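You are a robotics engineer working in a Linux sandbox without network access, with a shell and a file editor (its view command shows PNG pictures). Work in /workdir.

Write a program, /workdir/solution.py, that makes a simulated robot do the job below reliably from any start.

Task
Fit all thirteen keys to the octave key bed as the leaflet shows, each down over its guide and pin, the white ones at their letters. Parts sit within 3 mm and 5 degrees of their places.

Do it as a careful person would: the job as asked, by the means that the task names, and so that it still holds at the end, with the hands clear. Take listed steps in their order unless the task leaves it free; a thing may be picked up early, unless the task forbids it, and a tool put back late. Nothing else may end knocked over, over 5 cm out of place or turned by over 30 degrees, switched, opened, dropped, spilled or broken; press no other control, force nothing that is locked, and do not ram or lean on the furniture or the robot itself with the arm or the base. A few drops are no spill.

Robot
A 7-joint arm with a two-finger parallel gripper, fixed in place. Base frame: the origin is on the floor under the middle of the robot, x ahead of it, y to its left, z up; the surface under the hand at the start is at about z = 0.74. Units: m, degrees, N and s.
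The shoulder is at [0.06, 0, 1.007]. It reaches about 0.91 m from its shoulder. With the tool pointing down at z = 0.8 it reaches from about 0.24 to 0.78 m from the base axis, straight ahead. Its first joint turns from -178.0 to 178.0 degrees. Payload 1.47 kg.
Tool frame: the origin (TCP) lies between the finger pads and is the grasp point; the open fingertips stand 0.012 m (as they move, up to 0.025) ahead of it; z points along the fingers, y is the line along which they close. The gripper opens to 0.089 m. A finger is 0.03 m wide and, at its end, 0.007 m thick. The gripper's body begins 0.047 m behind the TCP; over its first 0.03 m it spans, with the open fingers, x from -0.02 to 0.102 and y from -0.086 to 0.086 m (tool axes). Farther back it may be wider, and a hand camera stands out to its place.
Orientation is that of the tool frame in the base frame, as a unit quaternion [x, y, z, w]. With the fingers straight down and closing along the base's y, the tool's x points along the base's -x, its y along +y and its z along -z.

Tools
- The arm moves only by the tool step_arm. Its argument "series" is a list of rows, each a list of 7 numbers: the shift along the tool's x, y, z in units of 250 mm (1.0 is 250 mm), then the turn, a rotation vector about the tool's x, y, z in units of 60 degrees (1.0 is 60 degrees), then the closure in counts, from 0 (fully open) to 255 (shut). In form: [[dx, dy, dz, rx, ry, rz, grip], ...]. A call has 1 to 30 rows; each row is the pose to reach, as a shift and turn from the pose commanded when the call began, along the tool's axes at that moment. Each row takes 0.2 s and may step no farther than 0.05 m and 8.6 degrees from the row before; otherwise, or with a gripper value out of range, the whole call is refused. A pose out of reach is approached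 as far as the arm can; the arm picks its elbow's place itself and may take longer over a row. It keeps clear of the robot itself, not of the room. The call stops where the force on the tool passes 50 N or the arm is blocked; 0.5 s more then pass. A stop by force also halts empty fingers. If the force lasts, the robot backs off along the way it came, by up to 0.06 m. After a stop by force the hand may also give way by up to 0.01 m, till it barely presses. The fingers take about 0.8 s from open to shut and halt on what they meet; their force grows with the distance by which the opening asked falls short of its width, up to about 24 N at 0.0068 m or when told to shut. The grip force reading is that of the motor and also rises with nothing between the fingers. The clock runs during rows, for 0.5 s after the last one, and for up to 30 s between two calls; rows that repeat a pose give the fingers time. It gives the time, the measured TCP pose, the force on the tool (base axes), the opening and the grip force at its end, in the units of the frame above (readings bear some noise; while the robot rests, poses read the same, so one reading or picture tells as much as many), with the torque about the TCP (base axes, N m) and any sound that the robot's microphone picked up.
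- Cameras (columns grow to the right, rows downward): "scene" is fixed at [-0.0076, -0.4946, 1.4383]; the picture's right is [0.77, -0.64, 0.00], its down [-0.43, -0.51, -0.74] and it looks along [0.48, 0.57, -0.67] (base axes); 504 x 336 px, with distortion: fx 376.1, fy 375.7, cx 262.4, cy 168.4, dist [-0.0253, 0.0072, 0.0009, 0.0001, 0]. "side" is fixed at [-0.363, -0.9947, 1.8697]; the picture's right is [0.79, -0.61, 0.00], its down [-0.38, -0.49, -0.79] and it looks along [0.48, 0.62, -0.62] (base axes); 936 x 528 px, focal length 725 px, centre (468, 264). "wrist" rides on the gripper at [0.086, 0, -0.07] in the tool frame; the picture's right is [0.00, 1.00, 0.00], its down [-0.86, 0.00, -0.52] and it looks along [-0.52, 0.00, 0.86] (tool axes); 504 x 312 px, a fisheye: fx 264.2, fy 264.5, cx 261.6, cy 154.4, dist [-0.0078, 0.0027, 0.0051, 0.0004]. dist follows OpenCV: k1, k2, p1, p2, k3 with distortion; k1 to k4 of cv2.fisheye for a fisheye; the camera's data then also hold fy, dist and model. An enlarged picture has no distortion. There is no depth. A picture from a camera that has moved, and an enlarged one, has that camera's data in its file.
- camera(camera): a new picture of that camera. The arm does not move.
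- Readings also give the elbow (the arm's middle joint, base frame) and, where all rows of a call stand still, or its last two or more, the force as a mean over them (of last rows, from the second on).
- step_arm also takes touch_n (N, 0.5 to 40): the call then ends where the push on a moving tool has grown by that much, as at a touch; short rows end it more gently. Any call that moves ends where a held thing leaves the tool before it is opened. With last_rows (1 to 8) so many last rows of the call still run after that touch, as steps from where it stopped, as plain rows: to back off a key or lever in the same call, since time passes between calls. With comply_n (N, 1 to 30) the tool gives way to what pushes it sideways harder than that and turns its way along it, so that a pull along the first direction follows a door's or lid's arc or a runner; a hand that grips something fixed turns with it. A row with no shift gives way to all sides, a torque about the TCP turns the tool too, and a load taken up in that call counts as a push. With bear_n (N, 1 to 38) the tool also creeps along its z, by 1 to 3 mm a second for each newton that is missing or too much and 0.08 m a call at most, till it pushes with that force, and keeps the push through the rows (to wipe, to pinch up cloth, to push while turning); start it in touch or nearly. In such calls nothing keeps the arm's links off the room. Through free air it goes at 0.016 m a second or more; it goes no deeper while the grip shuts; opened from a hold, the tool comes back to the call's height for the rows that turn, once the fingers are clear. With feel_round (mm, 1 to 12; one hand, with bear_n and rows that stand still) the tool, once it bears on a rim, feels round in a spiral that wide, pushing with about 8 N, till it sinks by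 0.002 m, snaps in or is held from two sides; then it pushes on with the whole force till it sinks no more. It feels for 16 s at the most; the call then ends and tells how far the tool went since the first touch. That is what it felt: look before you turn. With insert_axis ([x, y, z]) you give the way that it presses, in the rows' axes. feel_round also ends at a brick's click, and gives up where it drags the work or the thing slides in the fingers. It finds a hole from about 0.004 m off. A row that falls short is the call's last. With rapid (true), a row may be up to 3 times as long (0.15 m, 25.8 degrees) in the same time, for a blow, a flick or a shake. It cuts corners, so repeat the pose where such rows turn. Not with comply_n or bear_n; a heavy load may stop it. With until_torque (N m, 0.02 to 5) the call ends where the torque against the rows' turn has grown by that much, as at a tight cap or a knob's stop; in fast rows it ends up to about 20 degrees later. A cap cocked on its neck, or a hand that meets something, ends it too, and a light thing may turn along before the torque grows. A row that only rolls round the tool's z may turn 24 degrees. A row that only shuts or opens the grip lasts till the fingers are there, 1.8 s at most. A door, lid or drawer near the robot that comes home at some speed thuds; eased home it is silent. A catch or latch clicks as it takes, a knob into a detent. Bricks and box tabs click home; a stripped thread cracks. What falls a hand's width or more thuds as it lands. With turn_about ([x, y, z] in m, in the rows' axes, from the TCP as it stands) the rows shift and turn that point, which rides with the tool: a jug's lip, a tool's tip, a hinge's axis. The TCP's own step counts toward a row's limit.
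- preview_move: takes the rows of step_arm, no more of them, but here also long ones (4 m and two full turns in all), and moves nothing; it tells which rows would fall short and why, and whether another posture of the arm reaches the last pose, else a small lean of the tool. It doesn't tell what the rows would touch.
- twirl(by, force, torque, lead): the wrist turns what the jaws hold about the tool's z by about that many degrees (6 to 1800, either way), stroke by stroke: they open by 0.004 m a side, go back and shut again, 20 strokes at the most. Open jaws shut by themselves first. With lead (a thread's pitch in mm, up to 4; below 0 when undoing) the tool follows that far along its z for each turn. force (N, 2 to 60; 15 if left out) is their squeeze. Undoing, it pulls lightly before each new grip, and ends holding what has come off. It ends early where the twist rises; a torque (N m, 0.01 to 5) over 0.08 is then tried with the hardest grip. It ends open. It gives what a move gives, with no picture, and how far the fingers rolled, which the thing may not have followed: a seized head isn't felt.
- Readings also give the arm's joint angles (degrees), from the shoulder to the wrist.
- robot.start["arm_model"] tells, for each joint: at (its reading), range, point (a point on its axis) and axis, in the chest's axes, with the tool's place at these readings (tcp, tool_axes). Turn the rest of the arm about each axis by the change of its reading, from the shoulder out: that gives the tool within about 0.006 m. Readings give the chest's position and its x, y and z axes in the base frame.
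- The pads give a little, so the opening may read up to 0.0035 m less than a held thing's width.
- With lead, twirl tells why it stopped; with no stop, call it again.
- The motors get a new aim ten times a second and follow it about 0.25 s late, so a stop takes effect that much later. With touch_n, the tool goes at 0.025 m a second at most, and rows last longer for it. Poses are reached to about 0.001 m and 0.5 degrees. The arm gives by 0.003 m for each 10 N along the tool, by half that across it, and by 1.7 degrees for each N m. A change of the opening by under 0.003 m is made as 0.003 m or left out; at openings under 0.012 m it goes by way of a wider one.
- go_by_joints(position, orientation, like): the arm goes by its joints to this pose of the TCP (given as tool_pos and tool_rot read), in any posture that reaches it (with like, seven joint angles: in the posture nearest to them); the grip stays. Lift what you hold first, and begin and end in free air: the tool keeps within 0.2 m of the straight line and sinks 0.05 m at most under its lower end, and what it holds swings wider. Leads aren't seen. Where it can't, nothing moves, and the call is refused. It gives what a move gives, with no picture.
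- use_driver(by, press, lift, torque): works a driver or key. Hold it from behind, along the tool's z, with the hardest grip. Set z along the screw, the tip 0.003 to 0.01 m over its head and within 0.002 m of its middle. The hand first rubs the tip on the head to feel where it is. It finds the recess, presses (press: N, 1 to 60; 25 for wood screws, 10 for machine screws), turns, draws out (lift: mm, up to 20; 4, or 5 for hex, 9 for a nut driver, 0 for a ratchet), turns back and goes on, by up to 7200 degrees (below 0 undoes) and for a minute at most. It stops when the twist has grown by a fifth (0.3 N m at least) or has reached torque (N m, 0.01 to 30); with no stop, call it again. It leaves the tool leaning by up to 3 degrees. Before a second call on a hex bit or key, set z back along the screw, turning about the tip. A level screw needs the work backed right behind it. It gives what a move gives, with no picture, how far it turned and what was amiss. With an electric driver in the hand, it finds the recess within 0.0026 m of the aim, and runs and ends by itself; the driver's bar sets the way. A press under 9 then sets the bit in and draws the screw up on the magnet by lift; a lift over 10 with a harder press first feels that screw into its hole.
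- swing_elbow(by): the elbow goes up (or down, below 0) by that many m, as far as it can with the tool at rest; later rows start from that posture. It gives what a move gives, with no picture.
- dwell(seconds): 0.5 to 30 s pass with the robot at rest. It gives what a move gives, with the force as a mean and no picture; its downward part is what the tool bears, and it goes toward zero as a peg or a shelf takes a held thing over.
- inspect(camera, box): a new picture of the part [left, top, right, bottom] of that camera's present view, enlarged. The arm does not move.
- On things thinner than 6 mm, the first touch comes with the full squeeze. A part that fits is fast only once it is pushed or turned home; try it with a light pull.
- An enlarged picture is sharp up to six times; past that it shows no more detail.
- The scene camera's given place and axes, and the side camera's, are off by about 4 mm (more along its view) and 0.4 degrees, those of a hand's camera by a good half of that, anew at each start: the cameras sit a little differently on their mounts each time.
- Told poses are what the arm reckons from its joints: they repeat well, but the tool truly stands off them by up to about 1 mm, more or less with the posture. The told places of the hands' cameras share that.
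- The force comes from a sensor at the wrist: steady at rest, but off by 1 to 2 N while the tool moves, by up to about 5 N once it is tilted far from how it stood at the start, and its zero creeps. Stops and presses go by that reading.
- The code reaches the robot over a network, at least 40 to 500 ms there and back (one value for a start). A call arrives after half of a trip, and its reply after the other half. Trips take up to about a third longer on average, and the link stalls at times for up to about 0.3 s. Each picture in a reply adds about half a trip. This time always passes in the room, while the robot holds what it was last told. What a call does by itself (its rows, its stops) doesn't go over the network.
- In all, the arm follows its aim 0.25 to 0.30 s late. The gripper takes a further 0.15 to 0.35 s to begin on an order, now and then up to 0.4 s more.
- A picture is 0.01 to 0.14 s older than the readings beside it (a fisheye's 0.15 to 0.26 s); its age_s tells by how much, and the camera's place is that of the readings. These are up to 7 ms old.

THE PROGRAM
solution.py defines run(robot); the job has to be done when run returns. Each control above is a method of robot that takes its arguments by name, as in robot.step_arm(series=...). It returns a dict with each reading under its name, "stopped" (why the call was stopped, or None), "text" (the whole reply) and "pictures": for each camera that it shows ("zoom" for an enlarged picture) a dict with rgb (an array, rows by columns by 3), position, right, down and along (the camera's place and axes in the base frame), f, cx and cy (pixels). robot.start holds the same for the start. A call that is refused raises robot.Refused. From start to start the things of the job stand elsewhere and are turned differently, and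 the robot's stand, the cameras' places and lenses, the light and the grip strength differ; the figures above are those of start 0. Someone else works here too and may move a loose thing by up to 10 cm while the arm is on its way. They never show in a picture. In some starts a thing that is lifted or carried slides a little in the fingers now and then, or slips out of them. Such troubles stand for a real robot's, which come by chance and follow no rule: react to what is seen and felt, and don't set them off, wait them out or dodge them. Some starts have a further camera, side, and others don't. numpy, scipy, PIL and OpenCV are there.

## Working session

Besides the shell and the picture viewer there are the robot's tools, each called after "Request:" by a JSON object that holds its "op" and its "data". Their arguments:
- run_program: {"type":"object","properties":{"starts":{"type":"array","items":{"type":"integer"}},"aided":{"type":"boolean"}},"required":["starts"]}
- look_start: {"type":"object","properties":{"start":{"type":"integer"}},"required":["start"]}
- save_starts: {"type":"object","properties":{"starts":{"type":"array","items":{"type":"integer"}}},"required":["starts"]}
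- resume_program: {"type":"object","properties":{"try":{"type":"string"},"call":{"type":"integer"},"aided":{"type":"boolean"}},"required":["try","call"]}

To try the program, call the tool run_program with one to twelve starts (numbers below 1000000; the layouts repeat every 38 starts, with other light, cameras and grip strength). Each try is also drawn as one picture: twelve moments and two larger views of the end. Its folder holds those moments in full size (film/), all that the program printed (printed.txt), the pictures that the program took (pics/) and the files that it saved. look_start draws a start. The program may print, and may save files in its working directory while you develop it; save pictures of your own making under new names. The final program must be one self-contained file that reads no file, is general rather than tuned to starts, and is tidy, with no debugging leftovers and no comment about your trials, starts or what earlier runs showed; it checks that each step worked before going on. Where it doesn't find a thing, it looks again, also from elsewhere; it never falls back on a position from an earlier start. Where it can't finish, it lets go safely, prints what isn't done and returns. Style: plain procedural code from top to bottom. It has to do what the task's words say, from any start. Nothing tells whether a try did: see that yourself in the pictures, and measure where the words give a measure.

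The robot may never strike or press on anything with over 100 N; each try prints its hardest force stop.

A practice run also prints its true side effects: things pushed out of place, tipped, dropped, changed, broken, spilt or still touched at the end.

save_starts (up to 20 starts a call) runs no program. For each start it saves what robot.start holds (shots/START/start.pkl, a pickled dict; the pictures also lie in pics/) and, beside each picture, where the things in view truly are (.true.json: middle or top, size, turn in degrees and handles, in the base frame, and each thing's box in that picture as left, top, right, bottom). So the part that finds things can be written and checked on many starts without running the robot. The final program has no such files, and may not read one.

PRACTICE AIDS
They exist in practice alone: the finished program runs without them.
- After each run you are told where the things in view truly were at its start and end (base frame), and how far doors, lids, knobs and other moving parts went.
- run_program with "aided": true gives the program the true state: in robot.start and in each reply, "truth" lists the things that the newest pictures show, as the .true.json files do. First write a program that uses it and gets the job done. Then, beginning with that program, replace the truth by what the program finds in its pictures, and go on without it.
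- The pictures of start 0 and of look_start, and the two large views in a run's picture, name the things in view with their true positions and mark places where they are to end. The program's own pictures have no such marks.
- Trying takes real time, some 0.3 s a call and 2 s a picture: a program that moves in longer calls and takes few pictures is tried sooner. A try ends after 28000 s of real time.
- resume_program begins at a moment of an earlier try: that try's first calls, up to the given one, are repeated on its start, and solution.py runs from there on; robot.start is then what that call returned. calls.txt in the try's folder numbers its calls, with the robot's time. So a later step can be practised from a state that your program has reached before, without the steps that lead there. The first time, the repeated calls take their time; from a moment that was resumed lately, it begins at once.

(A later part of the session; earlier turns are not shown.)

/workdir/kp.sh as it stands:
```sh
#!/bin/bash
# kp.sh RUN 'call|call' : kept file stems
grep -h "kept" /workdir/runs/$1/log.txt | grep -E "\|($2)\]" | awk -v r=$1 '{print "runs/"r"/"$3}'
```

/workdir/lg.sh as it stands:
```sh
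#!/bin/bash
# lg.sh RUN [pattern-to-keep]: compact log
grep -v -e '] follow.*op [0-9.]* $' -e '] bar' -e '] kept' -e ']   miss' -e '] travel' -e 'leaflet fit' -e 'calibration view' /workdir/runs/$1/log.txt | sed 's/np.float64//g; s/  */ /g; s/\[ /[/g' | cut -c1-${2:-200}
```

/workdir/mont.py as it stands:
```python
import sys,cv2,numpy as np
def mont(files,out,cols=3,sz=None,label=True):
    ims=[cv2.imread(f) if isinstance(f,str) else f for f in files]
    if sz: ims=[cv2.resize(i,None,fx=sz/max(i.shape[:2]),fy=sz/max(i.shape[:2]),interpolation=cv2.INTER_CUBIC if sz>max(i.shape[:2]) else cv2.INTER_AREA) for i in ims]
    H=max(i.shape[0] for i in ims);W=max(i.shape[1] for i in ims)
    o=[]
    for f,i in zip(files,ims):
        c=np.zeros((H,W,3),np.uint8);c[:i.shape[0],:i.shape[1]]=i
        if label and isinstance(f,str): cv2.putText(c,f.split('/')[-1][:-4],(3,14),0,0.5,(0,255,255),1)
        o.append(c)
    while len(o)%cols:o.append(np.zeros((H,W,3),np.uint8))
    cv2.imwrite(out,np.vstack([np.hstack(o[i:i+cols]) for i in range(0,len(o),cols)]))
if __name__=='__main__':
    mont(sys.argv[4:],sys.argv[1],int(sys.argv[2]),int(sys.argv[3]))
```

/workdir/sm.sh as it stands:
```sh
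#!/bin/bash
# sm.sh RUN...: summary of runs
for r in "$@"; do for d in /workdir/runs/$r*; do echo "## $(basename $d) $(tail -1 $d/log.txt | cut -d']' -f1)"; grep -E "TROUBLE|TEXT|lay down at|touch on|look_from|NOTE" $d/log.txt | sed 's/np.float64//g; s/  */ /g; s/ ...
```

Request:
{"op": "run_program", "data": {"starts": [1,2,3,9,12,16,22,37]}}

```text
start 1: the program ran to its end; ended at 834 s after 475 calls; force stops 0; side effects: none; picture: runs/021_start1/film.png
truly, at the start (base frame, m): octave key bed middle [0.326, 0.422, 0.762], turned -52.0 degrees; low c note key middle [0.375, 0.235, 0.75], turned -49.0 degrees; d note key middle [0.121, 0.441, 0.75], turned -46.0 degrees; e note key middle [0.511, 0.384, 0.75], turned -45.0 degrees; f note key middle [0.444, 0.121, 0.75], turned 152.0 degrees; g note key middle [0.269, 0.628, 0.75], turned 135.0 degrees; a note key middle [0.558, 0.264, 0.75], turned 137.0 degrees; b note key middle [0.067, 0.638, 0.75], turned -37.0 degrees; high c note key middle [0.187, 0.764, 0.75], turned 68.0 degrees; sharp key middle [0.145, 0.644, 0.755], turned -52.0 degrees; sharp key middle [0.068, 0.517, 0.755], turned 137.0 degrees; sharp key middle [0.525, 0.33, 0.755], turned -47.0 degrees; sharp key middle [0.687, 0.337, 0.755], turned -77.0 degrees; sharp key middle [0.416, 0.206, 0.755], turned 147.0 degrees; key module leaflet middle [0.58, 0.637, 0.873], turned -46.0 degrees
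truly, at the end (base frame, m): octave key bed middle [0.326, 0.422, 0.762], turned -52.0 degrees; low c note key middle [0.265, 0.48, 0.77], turned -52.0 degrees; d note key middle [0.278, 0.461, 0.77], turned -52.0 degrees; e note key middle [0.293, 0.442, 0.77], turned -52.0 degrees; f note key middle [0.307, 0.424, 0.77], turned -53.0 degrees; g note key middle [0.322, 0.405, 0.77], turned -52.0 degrees; a note key middle [0.336, 0.386, 0.77], turned -52.0 degrees; b note key middle [0.351, 0.368, 0.77], turned -52.0 degrees; high c note key middle [0.365, 0.349, 0.77], turned -52.0 degrees; sharp key middle [0.29, 0.487, 0.775], turned -53.0 degrees; sharp key middle [0.349, 0.41, 0.775], turned -53.0 degrees; sharp key middle [0.365, 0.389, 0.775], turned -53.0 degrees; sharp key middle [0.332, 0.432, 0.775], turned -52.0 degrees; sharp key middle [0.307, 0.465, 0.775], turned -52.0 degrees; key module leaflet middle [0.58, 0.637, 0.873], turned -46.0 degrees
truly, parts that move: notebook cover turns from 0 (shut) to 178 (open) degrees: -0 at the start, -0 to -0 on the way, -0 at the end

start 2: the program ran to its end; ended at 708 s after 427 calls; force stops 0; side effects: none; picture: runs/021_start2/film.png
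truly, at the start (base frame, m): octave key bed middle [0.43, 0.409, 0.762], turned 139.0 degrees; low c note key middle [0.343, 0.215, 0.75], turned 13.0 degrees; d note key middle [0.22, 0.328, 0.75], turned -124.0 degrees; e note key middle [0.556, 0.301, 0.75], turned -49.0 degrees; f note key middle [0.539, 0.13, 0.75], turned -42.0 degrees; g note key middle [0.279, 0.476, 0.75], turned -38.0 degrees; a note key middle [0.664, 0.262, 0.75], turned -52.0 degrees; b note key middle [0.121, 0.5, 0.75], turned 140.0 degrees; high c note key middle [0.235, 0.689, 0.75], turned -25.0 degrees; sharp key middle [0.323, 0.632, 0.755], turned -41.0 degrees; sharp key middle [0.145, 0.447, 0.755], turned -39.0 degrees; sharp key middle [0.629, 0.312, 0.755], turned -51.0 degrees; sharp key middle [0.616, 0.106, 0.755], turned -20.0 degrees; sharp key middle [0.432, 0.112, 0.755], turned -26.0 degrees
truly, at the end (base frame, m): octave key bed middle [0.43, 0.409, 0.762], turned 139.0 degrees; low c note key middle [0.501, 0.365, 0.77], turned 139.0 degrees; d note key middle [0.483, 0.38, 0.77], turned 139.0 degrees; e note key middle [0.466, 0.396, 0.77], turned 139.0 degrees; f note key middle [0.448, 0.412, 0.77], turned 138.0 degrees; g note key middle [0.43, 0.427, 0.77], turned 139.0 degrees; a note key middle [0.413, 0.443, 0.77], turned 139.0 degrees; b note key middle [0.395, 0.458, 0.77], turned 139.0 degrees; high c note key middle [0.377, 0.474, 0.77], turned 138.0 degrees; sharp key middle [0.405, 0.416, 0.775], turned 138.0 degrees; sharp key middle [0.384, 0.434, 0.775], turned 138.0 degrees; sharp key middle [0.425, 0.398, 0.775], turned 139.0 degrees; sharp key middle [0.477, 0.352, 0.775], turned 138.0 degrees; sharp key middle [0.456, 0.371, 0.775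], turned 138.0 degrees; key module leaflet middle [0.595, 0.625, 0.873], turned -39.0 degrees
truly, parts that move: notebook cover turns from 0 (shut) to 178 (open) degrees: -0 at the start, -0 to -0 on the way, -0 at the end

start 3: the program ran to its end; ended at 801 s after 434 calls; force stops 0; side effects: none; picture: runs/021_start3/film.png
truly, at the start (base frame, m): octave key bed middle [0.311, 0.434, 0.762], turned -47.0 degrees; low c note key middle [0.341, 0.249, 0.75], turned -46.0 degrees; d note key middle [0.123, 0.47, 0.75], turned -38.0 degrees; e note key middle [0.474, 0.358, 0.75], turned -32.0 degrees; f note key middle [0.462, 0.139, 0.75], turned -28.0 degrees; g note key middle [0.278, 0.635, 0.75], turned -37.0 degrees; a note key middle [0.58, 0.301, 0.75], turned -42.0 degrees; b note key middle [0.039, 0.618, 0.75], turned 179.0 degrees; high c note key middle [0.175, 0.743, 0.75], turned -53.0 degrees; sharp key middle [0.21, 0.661, 0.755], turned -57.0 degrees; sharp key middle [0.105, 0.551, 0.755], turned -42.0 degrees; sharp key middle [0.586, 0.387, 0.755], turned -39.0 degrees; sharp key middle [0.629, 0.239, 0.755], turned -57.0 degrees; sharp key middle [0.409, 0.222, 0.755], turned -27.0 degrees
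truly, at the end (base frame, m): octave key bed middle [0.311, 0.434, 0.762], turned -47.0 degrees; low c note key middle [0.245, 0.485, 0.77], turned -47.0 degrees; d note key middle [0.261, 0.468, 0.77], turned -47.0 degrees; e note key middle [0.277, 0.45, 0.77], turned -47.0 degrees; f note key middle [0.293, 0.433, 0.77], turned -47.0 degrees; g note key middle [0.31, 0.416, 0.77], turned -47.0 degrees; a note key middle [0.326, 0.399, 0.77], turned -47.0 degrees; b note key middle [0.342, 0.382, 0.77], turned -47.0 degrees; high c note key middle [0.357, 0.365, 0.77], turned -47.0 degrees; sharp key middle [0.289, 0.475, 0.775], turned -47.0 degrees; sharp key middle [0.336, 0.425, 0.775], turned -47.0 degrees; sharp key middle [0.269, 0.495, 0.775], turned -47.0 degrees; sharp key middle [0.354, 0.405, 0.775], turned -47.0 degrees; sharp key middle [0.317, 0.445, 0.775], turned -47.0 degrees; key module leaflet middle [0.481, 0.747, 0.873], turned -54.0 degrees
truly, parts that move: notebook cover turns from 0 (shut) to 178 (open) degrees: -0 at the start, -0 to -0 on the way, -0 at the end

start 9: the program crashed; ended at 857 s after 492 calls; force stops 0; side effects: none; picture: runs/021_start9/film.png
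truly, at the start (base frame, m): octave key bed middle [0.377, 0.47, 0.762], turned 134.0 degrees; low c note key middle [0.38, 0.247, 0.75], turned -36.0 degrees; d note key middle [0.16, 0.519, 0.75], turned -39.0 degrees; e note key middle [0.532, 0.41, 0.75], turned -56.0 degrees; f note key middle [0.542, 0.211, 0.75], turned -43.0 degrees; g note key middle [0.295, 0.654, 0.75], turned -48.0 degrees; a note key middle [0.648, 0.374, 0.75], turned -62.0 degrees; b note key middle [0.105, 0.607, 0.75], turned 132.0 degrees; high c note key middle [0.214, 0.802, 0.75], turned -71.0 degrees; sharp key middle [0.268, 0.749, 0.755], turned -51.0 degrees; sharp key middle [0.165, 0.592, 0.755], turned -47.0 degrees; sharp key middle [0.571, 0.38, 0.755], turned -43.0 degrees; sharp key middle [0.672, 0.288, 0.755], turned 122.0 degrees; sharp key middle [0.417, 0.196, 0.755], turned -60.0 degrees
truly, at the end (base frame, m): octave key bed middle [0.377, 0.47, 0.762], turned 134.0 degrees; low c note key middle [0.444, 0.42, 0.77], turned 134.0 degrees; d note key middle [0.428, 0.437, 0.77], turned 134.0 degrees; e note key middle [0.412, 0.454, 0.77], turned 134.0 degrees; f note key middle [0.395, 0.471, 0.77], turned 134.0 degrees; g note key middle [0.379, 0.488, 0.77], turned 134.0 degrees; a note key middle [0.363, 0.505, 0.77], turned 133.0 degrees; b note key middle [0.347, 0.522, 0.77], turned 134.0 degrees; high c note key middle [0.21, 0.829, 0.75], turned -79.0 degrees; sharp key middle [0.334, 0.499, 0.775], turned 133.0 degrees; sharp key middle [0.372, 0.46, 0.775], turned 134.0 degrees; sharp key middle [0.401, 0.43, 0.775], turned 134.0 degrees; sharp key middle [0.353, 0.479, 0.775], turned 134.0 degrees; sharp key middle [0.42, 0.41, 0.775],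 turned 134.0 degrees; key module leaflet middle [0.577, 0.689, 0.873], turned -45.0 degrees
truly, parts that move: notebook cover turns from 0 (shut) to 178 (open) degrees: -0 at the start, -0 to -0 on the way, -0 at the end
Traceback (most recent call last):
  File "solution.py", line 1949, in run
    fit_keys()
    ~~~~~~~~^^
  File "solution.py", line 1915, in fit_keys
    if next_step():
       ~~~~~~~~~^^
  File "solution.py", line 1901, in next_step
    push_free(key)
    ~~~~~~~~~^^^^^
  File "solution.py", line 1644, in push_free
    plan = plan_push(key)
  File "solution.py", line 1630, in plan_push
    middle = (face.min(0) + face.max(0)) / 2
              ~~~~~~~~^^^
ValueError: zero-size array to reduction operation minimum which has no identity

start 12: the program ran to its end; ended at 883 s after 541 calls; force stops 0; side effects: none; picture: runs/021_start12/film.png
truly, at the start (base frame, m): octave key bed middle [0.352, 0.456, 0.762], turned 132.0 degrees; low c note key middle [0.358, 0.231, 0.75], turned 129.0 degrees; d note key middle [0.129, 0.481, 0.75], turned -62.0 degrees; e note key middle [0.522, 0.405, 0.75], turned -47.0 degrees; f note key middle [0.433, 0.166, 0.75], turned 132.0 degrees; g note key middle [0.273, 0.609, 0.75], turned 132.0 degrees; a note key middle [0.605, 0.338, 0.75], turned -43.0 degrees; b note key middle [0.02, 0.597, 0.75], turned 150.0 degrees; high c note key middle [0.181, 0.749, 0.75], turned 68.0 degrees; sharp key middle [0.252, 0.661, 0.755], turned -48.0 degrees; sharp key middle [0.056, 0.497, 0.755], turned -36.0 degrees; sharp key middle [0.619, 0.408, 0.755], turned 134.0 degrees; sharp key middle [0.691, 0.32, 0.755], turned 108.0 degrees; sharp key middle [0.295, 0.254, 0.755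], turned -29.0 degrees
truly, at the end (base frame, m): octave key bed middle [0.352, 0.456, 0.762], turned 132.0 degrees; low c note key middle [0.418, 0.405, 0.77], turned 133.0 degrees; d note key middle [0.402, 0.422, 0.77], turned 132.0 degrees; e note key middle [0.387, 0.439, 0.77], turned 133.0 degrees; f note key middle [0.37, 0.457, 0.77], turned 133.0 degrees; g note key middle [0.355, 0.474, 0.77], turned 132.0 degrees; a note key middle [0.338, 0.492, 0.77], turned 132.0 degrees; b note key middle [0.323, 0.509, 0.77], turned 132.0 degrees; high c note key middle [0.307, 0.527, 0.77], turned 132.0 degrees; sharp key middle [0.346, 0.446, 0.775], turned 132.0 degrees; sharp key middle [0.374, 0.416, 0.775], turned 132.0 degrees; sharp key middle [0.328, 0.466, 0.775], turned 132.0 degrees; sharp key middle [0.309, 0.486, 0.775], turned 133.0 degrees; sharp key middle [0.394, 0.395, 0.775], turned 132.0 degrees; key module leaflet middle [0.547, 0.687, 0.873], turned -42.0 degrees
truly, parts that move: notebook cover turns from 0 (shut) to 178 (open) degrees: -0 at the start, -0 to -0 on the way, -0 at the end

start 16: the program ran to its end; ended at 635 s after 419 calls; force stops 0; side effects: none; picture: runs/021_start16/film.png
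truly, at the start (base frame, m): octave key bed middle [0.493, 0.034, 0.762], turned -1.0 degrees; low c note key middle [0.25, -0.003, 0.75], turned 167.0 degrees; d note key middle [0.337, 0.189, 0.75], turned -80.0 degrees; e note key middle [0.537, -0.118, 0.75], turned -90.0 degrees; f note key middle [0.319, -0.272, 0.75], turned -117.0 degrees; g note key middle [0.51, 0.214, 0.75], turned -88.0 degrees; a note key middle [0.516, -0.233, 0.75], turned -87.0 degrees; b note key middle [0.319, 0.333, 0.75], turned 119.0 degrees; high c note key middle [0.486, 0.311, 0.75], turned -83.0 degrees; sharp key middle [0.542, 0.261, 0.755], turned -85.0 degrees; sharp key middle [0.296, 0.244, 0.755], turned -82.0 degrees; sharp key middle [0.483, -0.182, 0.755], turned -97.0 degrees; sharp key middle [0.558, -0.317, 0.755], turned -160.0 degrees; sharp key middle [0.286, -0.14, 0.755], turned 132.0 degrees; key module leaflet middle [0.763, 0.024, 0.873], turned -101.0 degrees
truly, at the end (base frame, m): octave key bed middle [0.493, 0.034, 0.762], turned -1.0 degrees; low c note key middle [0.411, 0.022, 0.77], turned -1.0 degrees; d note key middle [0.434, 0.022, 0.77], turned -2.0 degrees; e note key middle [0.458, 0.021, 0.77], turned -1.0 degrees; f note key middle [0.481, 0.021, 0.77], turned -2.0 degrees; g note key middle [0.505, 0.02, 0.77], turned -2.0 degrees; a note key middle [0.528, 0.019, 0.77], turned -1.0 degrees; b note key middle [0.552, 0.019, 0.77], turned -2.0 degrees; high c note key middle [0.575, 0.018, 0.77], turned -1.0 degrees; sharp key middle [0.449, 0.046, 0.775], turned -1.0 degrees; sharp key middle [0.517, 0.045, 0.775], turned -1.0 degrees; sharp key middle [0.42, 0.047, 0.775], turned -1.0 degrees; sharp key middle [0.544, 0.045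, 0.775], turned -1.0 degrees; sharp key middle [0.49, 0.046, 0.775], turned -2.0 degrees; key module leaflet middle [0.763, 0.024, 0.873], turned -101.0 degrees
truly, parts that move: notebook cover turns from 0 (shut) to 178 (open) degrees: -0 at the start, -0 to -0 on the way, -0 at the end

start 22: the program ran to its end; ended at 912 s after 483 calls; force stops 0; side effects: none; picture: runs/021_start22/film.png
truly, at the start (base frame, m): octave key bed middle [0.449, 0.09, 0.762], turned -84.0 degrees; low c note key middle [0.335, -0.079, 0.75], turned -81.0 degrees; d note key middle [0.304, 0.262, 0.75], turned -88.0 degrees; e note key middle [0.518, -0.099, 0.75], turned -81.0 degrees; f note key middle [0.314, -0.22, 0.75], turned -98.0 degrees; g note key middle [0.526, 0.244, 0.75], turned -92.0 degrees; a note key middle [0.503, -0.194, 0.75], turned -91.0 degrees; b note key middle [0.386, 0.385, 0.75], turned 77.0 degrees; high c note key middle [0.581, 0.403, 0.75], turned -24.0 degrees; sharp key middle [0.604, 0.294, 0.755], turned -90.0 degrees; sharp key middle [0.448, 0.313, 0.755], turned -76.0 degrees; sharp key middle [0.513, -0.151, 0.755], turned -90.0 degrees; sharp key middle [0.58, -0.252, 0.755], turned -63.0 degrees; sharp key middle [0.307, -0.151, 0.755], turned -68.0 degrees
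truly, at the end (base frame, m): octave key bed middle [0.449, 0.09, 0.762], turned -84.0 degrees; low c note key middle [0.427, 0.171, 0.77], turned -84.0 degrees; d note key middle [0.429, 0.147, 0.77], turned -84.0 degrees; e note key middle [0.432, 0.124, 0.77], turned -84.0 degrees; f note key middle [0.434, 0.1, 0.77], turned -84.0 degrees; g note key middle [0.437, 0.077, 0.77], turned -84.0 degrees; a note key middle [0.439, 0.054, 0.77], turned -84.0 degrees; b note key middle [0.442, 0.03, 0.77], turned -84.0 degrees; high c note key middle [0.444, 0.007, 0.77], turned -84.0 degrees; sharp key middle [0.463, 0.067, 0.775], turned -84.0 degrees; sharp key middle [0.46, 0.095, 0.775], turned -84.0 degrees; sharp key middle [0.456, 0.135, 0.775], turned -84.0 degrees; sharp key middle [0.453, 0.164, 0.775], turned -84.0 degrees; sharp key middle [0.466, 0.041, 0.775], turned -84.0 degrees; key module leaflet middle [0.761, 0.021, 0.873], turned -81.0 degrees
truly, parts that move: notebook cover turns from 0 (shut) to 178 (open) degrees: -0 at the start, -0 to -0 on the way, -0 at the end

start 37: the program ran to its end; ended at 676 s after 439 calls; force stops 0; side effects: none; picture: runs/021_start37/film.png
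truly, at the start (base frame, m): octave key bed middle [0.435, 0.157, 0.762], turned 1.0 degrees; low c note key middle [0.303, -0.024, 0.75], turned -84.0 degrees; d note key middle [0.337, 0.307, 0.75], turned -85.0 degrees; e note key middle [0.513, -0.023, 0.75], turned -98.0 degrees; f note key middle [0.377, -0.202, 0.75], turned -100.0 degrees; g note key middle [0.515, 0.305, 0.75], turned -89.0 degrees; a note key middle [0.56, -0.148, 0.75], turned 82.0 degrees; b note key middle [0.275, 0.449, 0.75], turned 33.0 degrees; high c note key middle [0.632, 0.42, 0.75], turned -66.0 degrees; sharp key middle [0.544, 0.351, 0.755], turned 88.0 degrees; sharp key middle [0.407, 0.382, 0.755], turned -98.0 degrees; sharp key middle [0.502, -0.089, 0.755], turned -76.0 degrees; sharp key middle [0.65, -0.197, 0.755], turned 92.0 degrees; sharp key middle [0.369, -0.104, 0.755], turned -59.0 degrees; key module leaflet middle [0.764, 0.054, 0.873], turned -92.0 degrees
truly, at the end (base frame, m): octave key bed middle [0.435, 0.157, 0.762], turned 1.0 degrees; low c note key middle [0.353, 0.141, 0.77], turned 1.0 degrees; d note key middle [0.376, 0.141, 0.77], turned 1.0 degrees; e note key middle [0.4, 0.142, 0.77], turned 2.0 degrees; f note key middle [0.423, 0.143, 0.77], turned 1.0 degrees; g note key middle [0.447, 0.143, 0.77], turned 1.0 degrees; a note key middle [0.471, 0.144, 0.77], turned 2.0 degrees; b note key middle [0.494, 0.144, 0.77], turned 1.0 degrees; high c note key middle [0.518, 0.145, 0.77], turned 1.0 degrees; sharp key middle [0.458, 0.168, 0.775], turned 1.0 degrees; sharp key middle [0.361, 0.166, 0.775], turned 2.0 degrees; sharp key middle [0.485, 0.169, 0.775], turned 2.0 degrees; sharp key middle [0.431, 0.167, 0.775], turned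 1.0 degrees; sharp key middle [0.39, 0.166, 0.775], turned 1.0 degrees; key module leaflet middle [0.764, 0.054, 0.873], turned -92.0 degrees
truly, parts that move: notebook cover turns from 0 (shut) to 178 (open) degrees: -0 at the start, -0 to -0 on the way, -0 at the end
```

```bash
cd /workdir; ls runs/021_start9; N=20 ./sm.sh 021; ./lg.sh 021_start9 220 | tail -32
```

```text
calls.txt
dbg
film
film.png
log.txt
pics
printed.txt
solution.py
## 021_start1 [833.5|475
[770.7|436] TROUBLE the key does not go into its seat
[770.7|436] lay down at 0 [427.27 282.88 738.39 0. 0. -52.4 ]
## 021_start12 [882.7|541
[208.7|122] lay down at 0 [191.92 615.73 739.64 0. 0. -57.09]
[286.3|165] lay down at 0 [191.92 615.73 739.64 0. 0. -57.09]
[573.7|344] NOTE press G
[632.2|381] lay down at 0 [231.92 575.73 739.64 0. 0. -61.63]
[805.5|495] TROUBLE the key does not go into its seat
[805.5|495] lay down at 0 [251.92 595.73 739.64 0. 0. -62.86]
## 021_start16 [635.1|419
[566.6|378] TROUBLE the bed is not where it was
[576.9|382] lay down at 0 [312.92 74.45 739.27 0. 0. 151.4 ]
## 021_start2 [707.6|427
[627.1|383] TROUBLE the bed is not where it was
[646.2|388] lay down at 0 [309.4 287.93 738.93 0. 0. 49.1 ]
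## 021_start22 [910.9|483
[156.6|75] TROUBLE the key slipped out of the fingers
[172.9|85] NOTE look round sharp 4 0.83 [513.84 -150.79 739.22 -0.58 -1.13 -86.79]
[343.5|178] TROUBLE the key sits badly in the fingers
[343.5|178] lay down at 0 [370.05 -129.52 739.42 0. 0. 112.33]
[381.4|194] TROUBLE the key sits badly in the fingers
[381.4|194] lay down at 0 [370.05 -129.52 739.42 0. 0. 112.33]
[513.0|263] TROUBLE the fingers did not close on the key
[862.3|461] NOTE press high C
[869.1|465] TROUBLE the key high C is not down in its seat
[893.4|477] NOTE look round high C 4 0.96 [444.18 6.95 759.33 -0.2 -0.17 -84.24]
## 021_start3 [800.2|434
[97.0|43] TROUBLE the key is not where it was
[645.0|353] lay down at 0 [191.55 554.66 740.39 0. 0. -58.34]
[756.9|414] NOTE press high C
[763.8|418] TROUBLE the key high C is not down in its seat
[781.1|428] NOTE look round high C 4 0.91 [356.13 365.69 761.53 1.66 3.29 -47.12]
## 021_start37 [675.5|439
[314.2|196] TEXT {'out of reach, approached as far as the arm can': "row 1 (row 1: the arm would meet the robot's body; short by 0.007 m and 0.0 degre
[314.2|196] touch on the way down [-0.21 -0.1 -29.53 -0.2 -0.22 -0.14]
[315.6|197] TROUBLE the fingers met something on the way to the key
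[531.2|344] TROUBLE the fingers did not close on the key
[663.3|431] NOTE press high C
## 021_start9 [856.8|492
[210.2|122] lay down at 0 [516.52 310.58 739.21 -0. -0. -100.77]
[283.6|162] lay down at 0 [216.52 690.58 739.21 0. 0. -12.77]
[390.6|228] TROUBLE the key slipped out of the fingers
[401.6|237] NOTE look round D 4 0.91 [193.93 542.26 739.37 -0.02 -0.64 -4.95]
[461.0|267] TROUBLE the key is not where it was
[694.7|412] TROUBLE the fingers did not close on the key
[704.6|417] TROUBLE the key is not where it was
[712.4|422] TROUBLE the key is not where it was
[720.1|427] TROUBLE the key is not where it was
[727.9|432] TROUBLE the key is not where it was
[735.6|437] TROUBLE the key is not where it was
[754.6|448] TROUBLE the fingers did not close on the key
[758.3|451] TROUBLE no way to grip the key
[775.1|460] NOTE look round high C 4 0.53 [185.45 795.44 805.89 -16.03 -87.2 -117.96]
[796.8|468] NOTE look round high C 4 0.55 [188.08 802.65 813.87 -19.16 -99.5 -108.45]
[820.6|474] TROUBLE no way to grip the key
[839.3|484] NOTE look round high C 4 0.48 [84.92 775.69 748.32 -29.73 -72.99 -38.21]
[856.8|492] NOTE look round high C 4 0.56 [173.43 788.49 811.48 -67.16 2.66 25.21]
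[724.0|430] grip high C 72.93 [11.88 -11.88 38.6 -105.38 -110.08 17.43] 39.60
[727.9|432] confirm high C [array([0., 1.])] [0.99 -0.3 -0.15 -0.04 0.01 0.09]
[727.9|432] TROUBLE the key is not where it was
[731.7|435] keys [('high C', 1.0, 213, 814, -77)]
[731.7|435] ===== high C
[731.7|435] grip high C 72.93 [11.88 -11.88 38.6 -105.38 -110.08 17.43] 39.60
[735.6|437] confirm high C [array([0., 1.])] [0.86 -0.75 -0.39 -0.02 0.01 0.07]
[735.6|437] TROUBLE the key is not where it was
[739.4|440] keys [('high C', 1.0, 213, 814, -77)]
[739.4|440] ===== high C
[739.4|440] grip high C 72.93 [11.88 -11.88 38.6 -105.38 -110.08 17.43] 39.60
[743.4|442] confirm high C [array([1., 1.])] [0.58 -0.54 -0.03 -0.04 0.01 0.06]
[750.7|446] gripped 0.00 22.60 21.70 [0.98 -3.25 -3.08 0.33 -0.06 0.14]
[754.6|448] TROUBLE the fingers did not close on the key
[758.3|451] keys [('high C', 0.99, 210, 830, -79), ('high C', 0.99, 210, 830, -79)]
[758.3|451] ===== high C
[758.3|451] TROUBLE no way to grip the key
[775.1|460] fallen 33 [0.53, 0.53, 0.5, 0.5, 0.49, 0.48, 0.46, 0.43, 0.43, 0.43, 0.42, 0.42] turned [0.0, 0.0, 0.4, 0.36, 0.0, 0.35, 0.0, 0.0]
[775.1|460] NOTE look round high C 4 0.53 [185.45 795.44 805.89 -16.03 -87.2 -117.96]
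[796.8|468] fallen 34 [0.55, 0.55, 0.53, 0.53, 0.52, 0.52, 0.51, 0.5, 0.5, 0.5, 0.5, 0.5] turned [0.55, 0.46, 0.53, 0.51, 0.52, 0.43, 0.52, 0.44]
[796.8|468] NOTE look round high C 4 0.55 [188.08 802.65 813.87 -19.16 -99.5 -108.45]
[812.5|470] keys []
[815.9|472] keys []
[820.6|474] keys [('high C', 0.99, 210, 830, -79)]
[820.6|474] ===== high C
[820.6|474] TROUBLE no way to grip the key
[829.9|478] posture [35.3 58.3 50.2 64.5 1.5 45.9 -45.7] [61.93 48.64 0. 61.57 51.18 56.45 -66.16] [60.8, 48.6, 2.1, 61.6, 49.4, 56.0, -65.5] dev 42.65 [0.2 -0.09 -0.19 0.08 -0.16 0.06] None
[839.3|484] fallen 33 [0.48, 0.47, 0.45, 0.44, 0.43, 0.43, 0.41, 0.41, 0.41, 0.39, 0.39, 0.38] turned [0.47, 0.38, 0.39, 0.0, 0.43, 0.33, 0.0, 0.33]
[839.3|484] NOTE look round high C 4 0.48 [84.92 775.69 748.32 -29.73 -72.99 -38.21]
[856.8|492] fallen 34 [0.56, 0.55, 0.55, 0.54, 0.54, 0.51, 0.51, 0.49, 0.44, 0.43, 0.41, 0.41] turned [0.55, 0.36, 0.51, 0.39, 0.54, 0.39, 0.55, 0.41]
[856.8|492] NOTE look round high C 4 0.56 [173.43 788.49 811.48 -67.16 2.66 25.21]
[856.8|492] ===== high C
```

```bash
cd /workdir && grep -E "\|(40[5-9]|41[0-7]|44[1-8])\]" runs/021_start9/log.txt | sed 's/np.float64//g; s/  */ /g; s/\[ /[/g' | cut -c1-240 | grep -v "] bar"; python3 mont.py /tmp/m.png 3 500 $(./kp.sh 021_start9 '406|417|422|442|451|460' | sed 's/$/.jpg/' | head -6)
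```

```text
[683.7|405] follow 4 {} miss [0.07 0.24 0.36 -0.08 0.1 -0.15] q [76.7, 62.9, -1.3, 45.3, 28.9, 55.3, 46.9] F [0.2, 0.1, 0.3] [0.0, 0.07, 0.0] op 0.04 
[683.7|405] miss [0.07 0.24 0.36 -0.08 0.1 -0.15] [76.7, 62.9, -1.3, 45.3, 28.9, 55.3, 46.9]
[683.7|406] confirm high C [array([0.99, 0.5 ])] [0.39 -1.13 -0.55 0.01 0.03 -0.08]
[683.7|406] kept dbg/087_confirm
[683.7|406] travel [785.88 81.6 818.97 20.92 -21. -65.63] 2 2
[685.7|407] follow 4 {} miss [-0.66 0.21 0.1 -0.1 -0.06 -0.19] q [76.6, 65.3, -0.2, 47.9, 29.6, 50.7, 44.6] F [0.2, 0.1, 0.6] [-0.02, 0.06, 0.01] op 0.04 
[685.7|407] miss [-0.66 0.21 0.1 -0.1 -0.06 -0.19] [76.6, 65.3, -0.2, 47.9, 29.6, 50.7, 44.6]
[686.6|408] follow 1 {} miss [0.36 -0.48 -0.19 0.01 -0.04 -0.2 ] q [76.5, 66.3, -0.1, 47.2, 29.6, 50.3, 44.4] F [-0.1, -0.1, 0.7] [0.0, 0.02, -0.03] op 0.04 
[688.8|409] follow 4 {'touch_n': 3} miss [0.22 -0.18 -0.44 -0.1 -0.06 -0.19] q [76.4, 69.6, 0.7, 46.7, 29.8, 47.7, 43.1] F [0.1, 0.4, 0.4] [-0.05, 0.05, 0.01] op 0.04 
[690.8|410] follow 3 {} miss [0.23 -3.34 -4.28 0.44 0.43 -0. ] q [76.5, 68.9, 0.6, 47.5, 30.0, 47.0, 43.3] F [-0.1, -0.1, 5.4] [0.09, 0.01, -0.02] op 0.00 
[690.8|410] gripped 0.00 22.60 22.10 [0.23 -3.34 -4.28 0.44 0.43 -0. ]
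[693.1|411] follow 3 {} miss [0.24 -3.37 -4.61 0.44 0.43 -0. ] q [76.5, 68.7, 0.7, 47.8, 30.0, 46.8, 43.3] F [-0.4, 0.1, 0.5] [-0.02, -0.01, -0.04] op 0.04 
[694.7|412] follow 4 {} miss [0.4 -0.42 -0.35 -0.06 0.09 0.38] q [76.4, 63.3, -0.1, 47.0, 28.3, 53.2, 46.9] F [-0.2, 0.1, 0.2] [0.0, 0.03, -0.02] op 0.04 
[694.7|412] TROUBLE the fingers did not close on the key
[696.4|413] follow 5 {} miss [0.24 0.55 0.13 -0.06 0.09 0.38] q [76.0, 61.1, -0.7, 38.1, 25.9, 63.4, 52.0] F [0.3, 0.1, 0.7] [-0.02, 0.07, 0.01] op 0.04 
[696.4|413] travel [732.16 79.86 1032.35 -3.34 -30.82 -6.18] 2 12
[699.8|414] follow 14 {} miss [0.13 -0.14 -0.33 -0.02 -0. -0.05] q [84.8, 29.7, -5.5, 78.1, -1.5, 41.5, 7.8] F [0.2, 0.2, 0.2] [-0.06, 0.09, -0.01] op 0.09 
[699.8|414] miss [0.13 -0.14 -0.33 -0.02 -0. -0.05] [84.8, 29.7, -5.5, 78.1, -1.5, 41.5, 7.8]
[699.8|415] kept dbg/088_keys
[699.8|415] keys [('high C', 0.97, 213, 813, -77)]
[699.8|415] ===== high C
[699.8|415] grip high C 72.93 [11.88 -11.88 38.6 -105.38 -110.08 17.43] 39.60
[699.8|415] travel [812.03 79.78 862.47 2.68 -29.48 -64.23] 2 9
[704.6|416] follow 11 {} miss [-0.91 0.14 0.52 0.08 0.11 0.2 ] q [84.8, 60.4, -10.5, 54.0, 17.6, 37.2, 55.3] F [0.5, -0.2, 0.2] [-0.01, 0.11, 0.02] op 0.04 
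[704.6|416] miss [-0.91 0.14 0.52 0.08 0.11 0.2 ] [84.8, 60.4, -10.5, 54.0, 17.6, 37.2, 55.3]
[704.6|417] confirm high C [array([0., 1.])] [0.19 -0.53 -0.11 -0.04 0.03 0.04]
[704.6|417] kept dbg/089_confirm
[704.6|417] TROUBLE the key is not where it was
[743.4|441] follow 7 {} miss [-0.35 0.04 -0.7 -0.16 0.11 -0.09] q [84.4, 60.6, -9.9, 53.3, 16.5, 37.8, 55.7] F [0.2, 0.3, 0.0] [-0.06, 0.07, 0.0] op 0.04 
[743.4|441] miss [-0.35 0.04 -0.7 -0.16 0.11 -0.09] [84.4, 60.6, -9.9, 53.3, 16.5, 37.8, 55.7]
[743.4|442] confirm high C [array([1., 1.])] [0.58 -0.54 -0.03 -0.04 0.01 0.06]
[743.4|442] kept dbg/099_confirm
[743.4|442] travel [811.66 79.81 819.45 2.72 -29.49 -64.24] 2 2
[745.5|443] follow 4 {} miss [0.33 -0.06 0.04 -0.04 -0.03 0. ] q [83.9, 64.0, -8.7, 54.2, 17.1, 33.4, 54.7] F [0.4, 0.1, 0.0] [-0.05, 0.11, 0.01] op 0.04 
[745.5|443] miss [0.33 -0.06 0.04 -0.04 -0.03 0. ] [83.9, 64.0, -8.7, 54.2, 17.1, 33.4, 54.7]
[746.4|444] follow 1 {} miss [0.37 -0.89 -0.19 0.07 -0.01 0.01] q [83.9, 65.0, -8.5, 53.6, 17.1, 32.8, 54.7] F [0.2, -0.4, 0.6] [0.0, 0.08, 0.0] op 0.04 
[748.6|445] follow 4 {'touch_n': 3} miss [-0.1 -0.77 0.22 0.07 -0.01 0.01] q [83.5, 68.7, -7.9, 52.4, 17.2, 30.3, 54.4] F [0.4, 0.0, 0.2] [-0.03, 0.11, 0.01] op 0.04 
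[750.7|446] follow 3 {} miss [0.98 -3.25 -3.08 0.33 -0.06 0.14] q [83.5, 68.4, -7.8, 52.6, 17.3, 30.2, 54.3] F [0.5, -1.4, 4.8] [0.0, 0.16, 0.02] op 0.00 
[750.7|446] gripped 0.00 22.60 21.70 [0.98 -3.25 -3.08 0.33 -0.06 0.14]
[753.1|447] follow 3 {} miss [0.95 -3.13 -3.26 0.33 -0.06 0.14] q [83.4, 68.2, -7.7, 52.8, 17.3, 30.1, 54.2] F [0.4, -0.3, 0.2] [0.0, 0.11, 0.03] op 0.04 
[754.6|448] follow 4 {} miss [-0.38 -0.46 -0.12 0.21 0.04 0.11] q [83.9, 61.3, -8.6, 54.6, 16.3, 35.4, 55.3] F [0.5, 0.0, 0.2] [-0.04, 0.12, 0.02] op 0.04 
[754.6|448] TROUBLE the fingers did not close on the key
```

View /tmp/m.png

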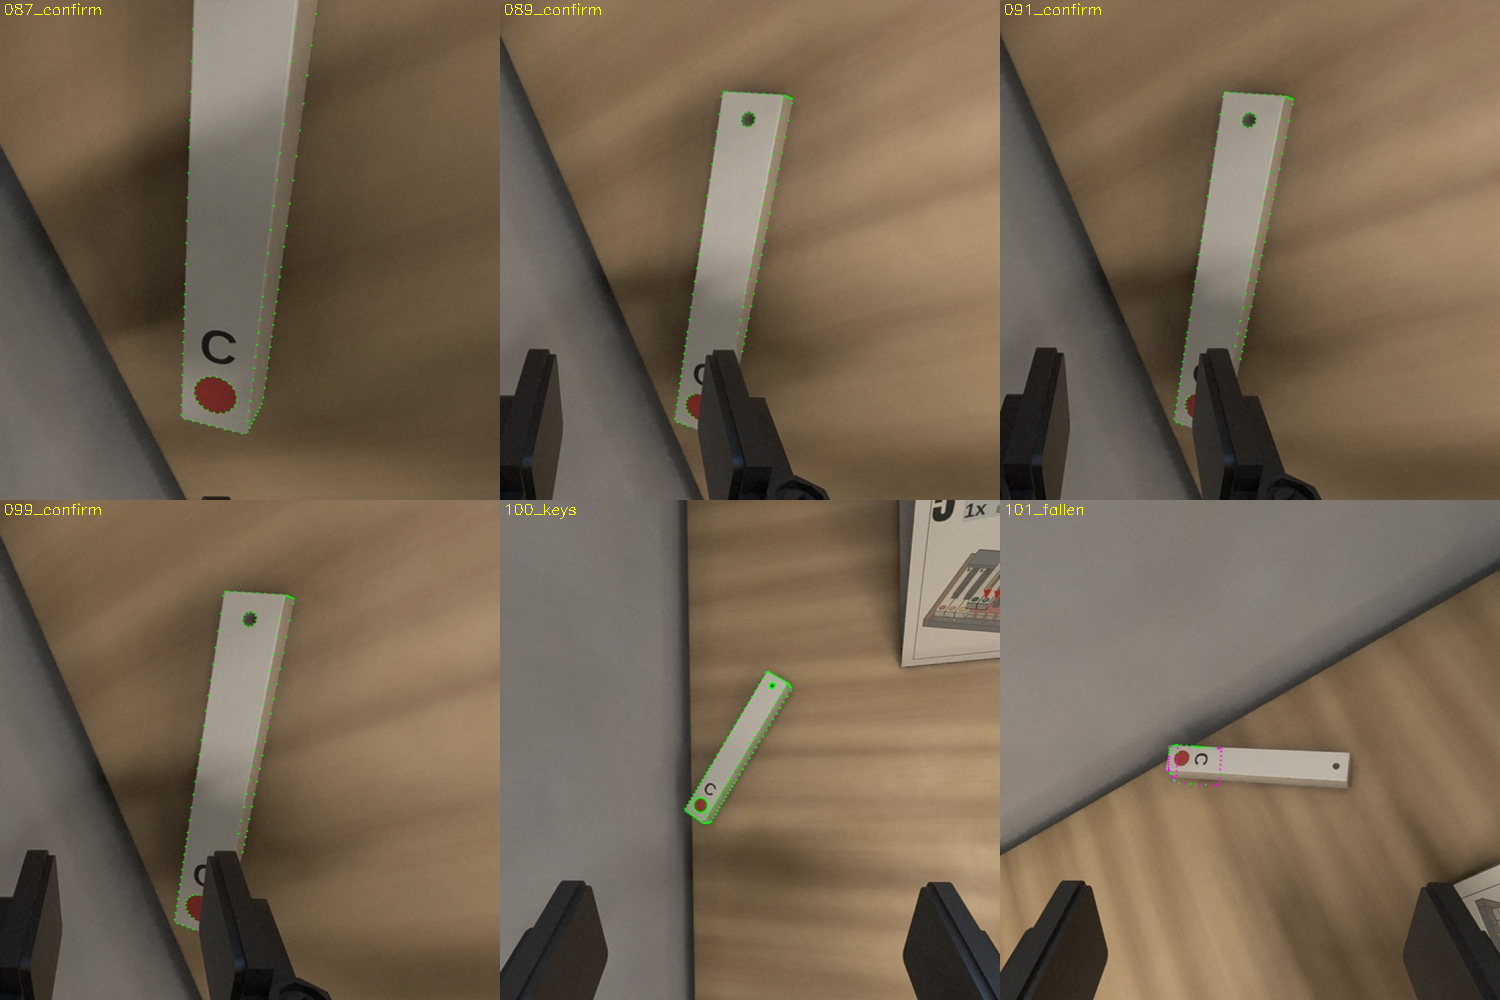

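```bash
cd /workdir && f(){ grep -E "\|($2)\]" runs/$1/log.txt | grep -v -e '] follow.*op [0-9.]* $' -e '] bar' -e '] kept' -e ']   miss' -e '] travel' | sed 's/np.float64//g; s/  */ /g; s/\[ /[/g' | cut -c1-${3:-200}; echo; }; f 021_start16 '37[0-8]'; f 021_start2 '37[5-9]|38[0-3]'; f 021_start1 '40[0-9]|41[0-9]|42[0-9]|43[0-6]' 170; f 021_start3 '40[5-9]|41[0-9]'; f 021_start37 '42[5-9]|43[0-9]' | head -12
```

```text
[558.6|372] gripped 22.90 22.60 21.40 [-0.4 -0.07 -0.4 -0.27 0.12 0.1 ]
[564.6|376] in hand high C 0.98 57 [-0.07 -0.43 0. -0. 0.01 0.21] free 0.98 [0. -0.3 -0.14 0.22 0.01 0. ]
[564.6|376] hole 0.50
[564.6|376] bed from here 0.81 57 [0.11 -0.08 0.13 -0. 0.01 -0.03] aim [-0.47 -0.38 -0.34 -0.06 -0.01 -0.09]
[566.6|378] in hand high C 0.93 57 [0.02 -0.01 -0.01 0. 0.01 -0.02] free 0.93 [-0. -0.11 -0.07 0.05 0.01 -0. ]
[566.6|378] hole 0.50
[566.6|378] bed from here 0.44 34 [-0.36 1.47 0.03 0. -0. -0.1 ] aim [0.14 -0.1 0.03 -0.02 -0.04 0.16]
[566.6|378] TROUBLE the bed is not where it was

[616.7|377] gripped 22.90 22.60 28.40 [-0. 0.43 0.3 -0.12 -0.08 0.12]
[625.0|381] in hand high C 0.96 56 [0.04 0.07 0.01 -0. 0. -0.04] free 0.96 [-0. 0.12 0.07 -0.04 0. 0.01]
[625.0|381] hole 0.50
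[625.0|381] bed from here 0.79 58 [-0.16 -0.49 -0.06 0. 0. 0.06] aim [-0.38 0.29 -0.32 0.28 0.07 -0. ]
[627.1|383] in hand high C 0.98 54 [0.01 -0.07 0.01 -0.01 -0. 0.03] free 0.96 [-0. 0.53 0.18 -0.32 -0. -0.01]
[627.1|383] hole 0.50
[627.1|383] bed from here 0.50 34 [-0.35 -0.11 0.04 -0. 0. -0.06] aim [0.27 0.22 0.07 -0.19 -0.02 0.11]
[627.1|383] TROUBLE the bed is not where it was

[710.0|400] key 40.50 [-0.1 0.1] 0.80 is [0.07 0.59 42.12 0.49 0.6 41.38] W [-0.13 0.34 1.5 0.14 -0.07 -0.03] 
[711.6|401] key 40.50 [-0.45 0.78] 0.80 is [0.08 0.45 42.12 0.51 0.46 41.38] W [-0.07 0.52 1.77 0.16 -0.06 -0.03] 
[713.3|402] key 40.50 [0.45 0.78] 0.80 is [0.16 0.39 42.12 0.59 0.4 41.37] W [-0.06 0.23 1.8 0.16 -0.06 -0.03] 
[715.0|403] key 40.50 [0.9 0. ] 0.80 is [1.23 0.3 42.02 0.3 0.3 41.27] W [-0.15 -0.02 0.43 0.01 -0.04 -0. ] 
[716.7|404] key 38.30 [0.87 -0. ] 0.80 is [1.63 0.94 41.83 0.71 0.96 39.99] W [-0. 0.51 2.5 0.27 -0.07 -0.03] 
[718.4|405] key 38.30 [0.45 -0.78] 0.80 is [1.63 -0.41 40.92 0.71 -0.39 39.33] W [0.15 0.34 2.65 0.23 -0.06 -0.04] 
[720.0|406] key 38.30 [-0.45 -0.78] 0.80 is [1.04 -0.38 39.55 1.47 -0.38 38.89] W [0.88 0.03 2.4 0.21 -0.06 -0.1 ] 
[721.7|407] key 38.30 [-0.9 0. ] 0.80 is [0.12 0.46 39.81 0.54 0.46 39.32] W [0.67 -0.23 1.57 0.14 -0.05 -0.07] 
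[723.4|408] key 38.30 [-1.38 1. ] 0.80 is [-0.85 1.33 39.96 0.51 1.34 39.05] W [0.43 -0.3 1.49 0.14 -0.05 -0.06] 
[725.0|409] key 38.30 [-0.53 1.62] 0.80 is [-0.8 2.15 39.98 0.81 2.16 39.4 ] W [-0.24 0.01 1.04 0.14 -0.05 -0. ] 
[726.7|410] key 38.30 [0.53 1.62] 0.80 is [0.15 2.18 39.76 0.65 2.18 38.84] W [-0.23 -0.04 1.65 0.16 -0.04 -0. ] 
[728.4|411] key 38.30 [1.38 1. ] 0.80 is [1.7 0.51 39.6 0.77 0.51 39.36] W [0.14 -0.1 1.06 0.1 -0.02 -0.03] 
[730.0|412] key 38.30 [1.7 0. ] 0.80 is [1.7 0.51 39.6 0.77 0.51 39.36] W [0.22 0.22 1.16 0.11 -0.01 -0.03] 
[731.7|413] key 38.30 [1.38 -1. ] 0.80 is [1.93 -1.03 39.28 1. -1.03 39.3 ] W [0.09 -0.31 1.05 0.07 -0.03 -0.02] 
[733.3|414] key 38.30 [1.38 -1. ] 1.50 is [1.41 -1.3 39.6 1.84 -1.29 39.11] W [0.18 0.13 1.35 0.11 0.01 0.01] 
[735.0|415] key 38.30 [0.53 -1.62] 1.50 is [1.32 -2.01 39.49 1.24 -2.01 39.26] W [0.12 0.11 0.8 0.06 -0.03 -0.05] 
[736.6|416] key 38.30 [0.53 -1.62] 2.20 is [0.41 -2. 39.49 1.42 -2. 39.26] W [0.07 0.16 0.51 0.02 -0.03 -0.03] 
[738.5|417] key 36.10 [0.54 -1.58] -0.10 is [0.62 -1.39 38.04 -0.31 -1.38 36.78] W [0.44 0.3 2.58 0.2 -0.02 -0.01] 
[740.1|418] key 36.10 [-0.53 -1.62] -0.10 is [0.42 -0.95 37.9 -0.25 -0.95 36.82] W [0.72 -0.32 2.47 0.15 -0.04 -0.08] 
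[741.9|419] key 36.10 [-1.38 -1. ] -0.10 is [-0.06 -0.67 37.83 0.36 -0.67 36.82] W [0.86 -0.05 2.71 0.2 -0.04 -0.07] 
[743.5|420] key 36.10 [-1.7 0. ] -0.10 is [-1.32 -0.22 38.01 -0.56 -0.22 37.51] W [0.59 -0.59 1.75 0.18 -0.05 -0.07] 
[745.4|422] in hand high C 0.61 66 [0.16 0.52 0. 0. 0.03 -0.46] free 0.77 [-0.37 1.33 2.47 1.79 0.01 0.32]
[745.4|422] SLID 0.79 [-0.21 2.23 2.67 1.72 0.01 -0.08]
[745.4|422] hole 0.50
[745.4|422] bed from here 0.81 31 [-0.08 -0.22 0. 0. -0. -0.01] aim [0.39 0.62 -0.68 0.22 -0.03 0.37]
[748.9|423] key 50.00 [0. 0.] 0.80 is [-0.41 -0.33 50.61 0.33 -0.33 49.8 ] W [-0.19 -0.05 0.14 -0.01 -0.04 0. ] 
[750.7|424] key 47.10 [0. 0.] 0.80 is [-0.41 0.17 48.11 0.33 0.17 47.3 ] W [0.06 0.12 -0.13 -0.02 0.01 0. ] 
[752.4|425] key 44.90 [0.01 0.02] 0.80 is [-0.25 0.05 45.81 0.48 0.05 45. ] W [-0. 0.01 -0.19 -0. 0.01 0. ] 
[754.0|426] key 42.70 [0.01 0.03] 0.80 is [-0.46 -0.05 43.71 0.28 -0.04 42.9 ] W [0.07 0.04 -0.1 -0.01 0.01 -0.01] 
[755.7|427] key 40.50 [0.03 0.03] 0.80 is [-0.04 0.22 42.12 0.7 0.22 41.06] W [0.25 0.18 0.11 0.02 0.04 -0.01] 
[757.4|428] key 38.30 [0.08 0.07] 0.80 is [0.31 0.73 40.15 1.06 0.74 39.18] W [-0.24 0.21 2.22 0.25 0.02 0.04] 
[759.0|429] key 38.30 [-0.45 0.78] 0.80 is [0.12 0.62 39.13 0.61 0.62 38.66] W [0.26 -0.39 1.52 0.13 0.01 -0.02] 
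[760.6|430] key 38.30 [-0.9 0. ] 0.80 is [-1.42 -0.18 38.85 0.42 -0.17 38.47] W [0.23 -0.08 0.39 0.05 0.01 -0.01] 
[762.4|431] key 36.10 [-0.85 -0.02] -0.10 is [-0.32 0.41 38.94 0.17 0.42 38.22] W [1.43 -0.49 4.4 -0.01 -0. 0.04] 
[764.0|432] key 36.10 [-0.85 -0.02] -0.80 is [-0.32 0.41 38.94 0.17 0.42 38.22] W [1.52 -0.4 4.44 -0.02 0.01 0.04] 
[765.7|433] key 36.10 [-0.85 -0.02] 0.70 is [-1.71 0.7 39.21 0.13 0.71 38.4 ] W [0.5 -1.54 4.66 0.02 0.06 -0.02] 
[767.4|434] key 36.10 [-0.85 -0.02] -1.50 is [-0.76 0.33 39.1 -1.38 0.34 38.54] W [2.18 -0.25 4.48 -0.1 0.03 0.04] 
[769.0|435] key 36.10 [-0.85 -0.02] 1.40 is [-1.41 0.64 39.38 0.51 0.65 38.49] W [-0.51 -0.53 3.9 0.01 0.06 0. ] 
[770.7|436] TROUBLE the key does not go into its seat
[770.7|436] lay down at 0 [427.27 282.88 738.39 0. 0. -52.4 ]

[743.6|405] key 40.50 [-0.32 -0.79] 0.80 is [-0.17 -0.48 40.92 0.85 -0.48 40.61] W [1.26 0.07 0.48 0.05 -0.05 -0.21] 
[745.4|406] key 38.30 [-0.07 -0.78] 0.80 is [-0.25 -0.52 38.72 1.01 -0.51 38.31] W [1.16 0.06 0.11 0.05 -0.03 -0.15] 
[747.1|407] key 36.10 [0.16 -0.77] -0.10 is [0.09 -0.52 36.43 0.01 -0.52 36.21] W [0.86 -0.05 0.11 0.01 0.04 -0.09] 
[748.9|408] key 33.90 [0.33 -0.78] -0.10 is [0.08 -0.58 34.03 0.25 -0.58 33.81] W [0.46 0.04 -0.04 -0. 0.03 -0.06] 
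[750.6|409] key 31.70 [0.43 -0.77] -0.10 is [0.06 -0.69 31.79 0.23 -0.69 31.72] W [0.5 0.05 0.04 0.01 0.04 -0.04] 
[752.4|410] key 29.50 [0.53 -0.76] -0.10 is [0.11 -0.65 29.53 0.03 -0.65 29.31] W [0.48 0. 0.09 0.01 0. -0.02] 
[752.4|411] in hand high C 0.84 56 [-0.02 -0.02 -0. 0.01 -0. 0.01] free 0.95 [0.13 -0.7 -0.87 -0.22 0. -0.13]
[752.4|411] hole 0.50
[752.4|411] bed from here 0.88 32 [0.01 0.47 -0.11 0. 0. -0.01] aim [-0.15 -0.15 0.27 0.12 0.06 -0.24]
[752.4|411] before letting go [-0.09 -1.01 29.33 -0.1 -1.01 29.15]
[756.9|414] seated high C [0.88, 0.62] 74 [-0.3 1.08 3.52 1.98 -0.25 0.14]
[756.9|414] NOTE press high C
[763.8|418] seated high C [0.8, 0.87] 66 [-0.36 1.58 3.71 1.66 -0.09 0.06]
[763.8|418] TROUBLE the key high C is not down in its seat

[657.0|425] key 33.90 [0.21 0.16] -0.10 is [0.71 0.07 34.5 0.38 0.07 34.07] W [0.15 0.08 -0.09 -0.02 0.04 0. ] 
[658.4|426] key 31.70 [0.24 0.18] -0.10 is [0.62 0.37 32.6 0.29 0.37 32.17] W [0.16 0.18 0. -0.03 0.05 0. ] 
[660.0|427] key 29.00 [0.27 0.21] -0.10 is [0.72 0.37 30.1 0.39 0.37 29.67] W [0.16 0.08 0.28 -0.01 0.01 -0.01] 
[660.0|428] in hand high C 0.93 54 [-0.01 -0.03 -0.02 -0.01 0. 0.02] free 0.96 [0.02 -0.27 -0.57 -0.4 -0. -0.03]
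[660.0|428] hole 0.50
[660.0|428] bed from here 0.87 23 [0.02 0.47 -0.04 0. 0. 0.02] aim [-0.12 0.78 -0.44 0.3 0.19 -0.11]
[660.0|428] before letting go [0.64 -0.72 29.73 0.55 -0.72 29.3 ]
[663.3|431] seated high C [0.86, 0.62] 76 [0.06 1.73 5.2 2.8 -0. 0.19]
[663.3|431] NOTE press high C
[667.2|433] follow 7 {'touch_n': 8} miss [0.1 -0.04 -1.75 -0.11 -0.02 0.07] q [29.7, 15.1, -17.7, 128.5, 7.3, 37.2, -84.8] F [0.2, 0.7, 0.8] [-0.09, 0.06, 0.02] op 0.00 stopped in row 7: the force on 
[668.6|435] seated high C [1.0, 0.8] 58 [0.43 -0.04 0.57 0.14 0.07 -0.05]
[672.5|437] bed at the end 0.78 [-0.19 -0.06 -0.34 -0.11 -0.02 0.07]
```

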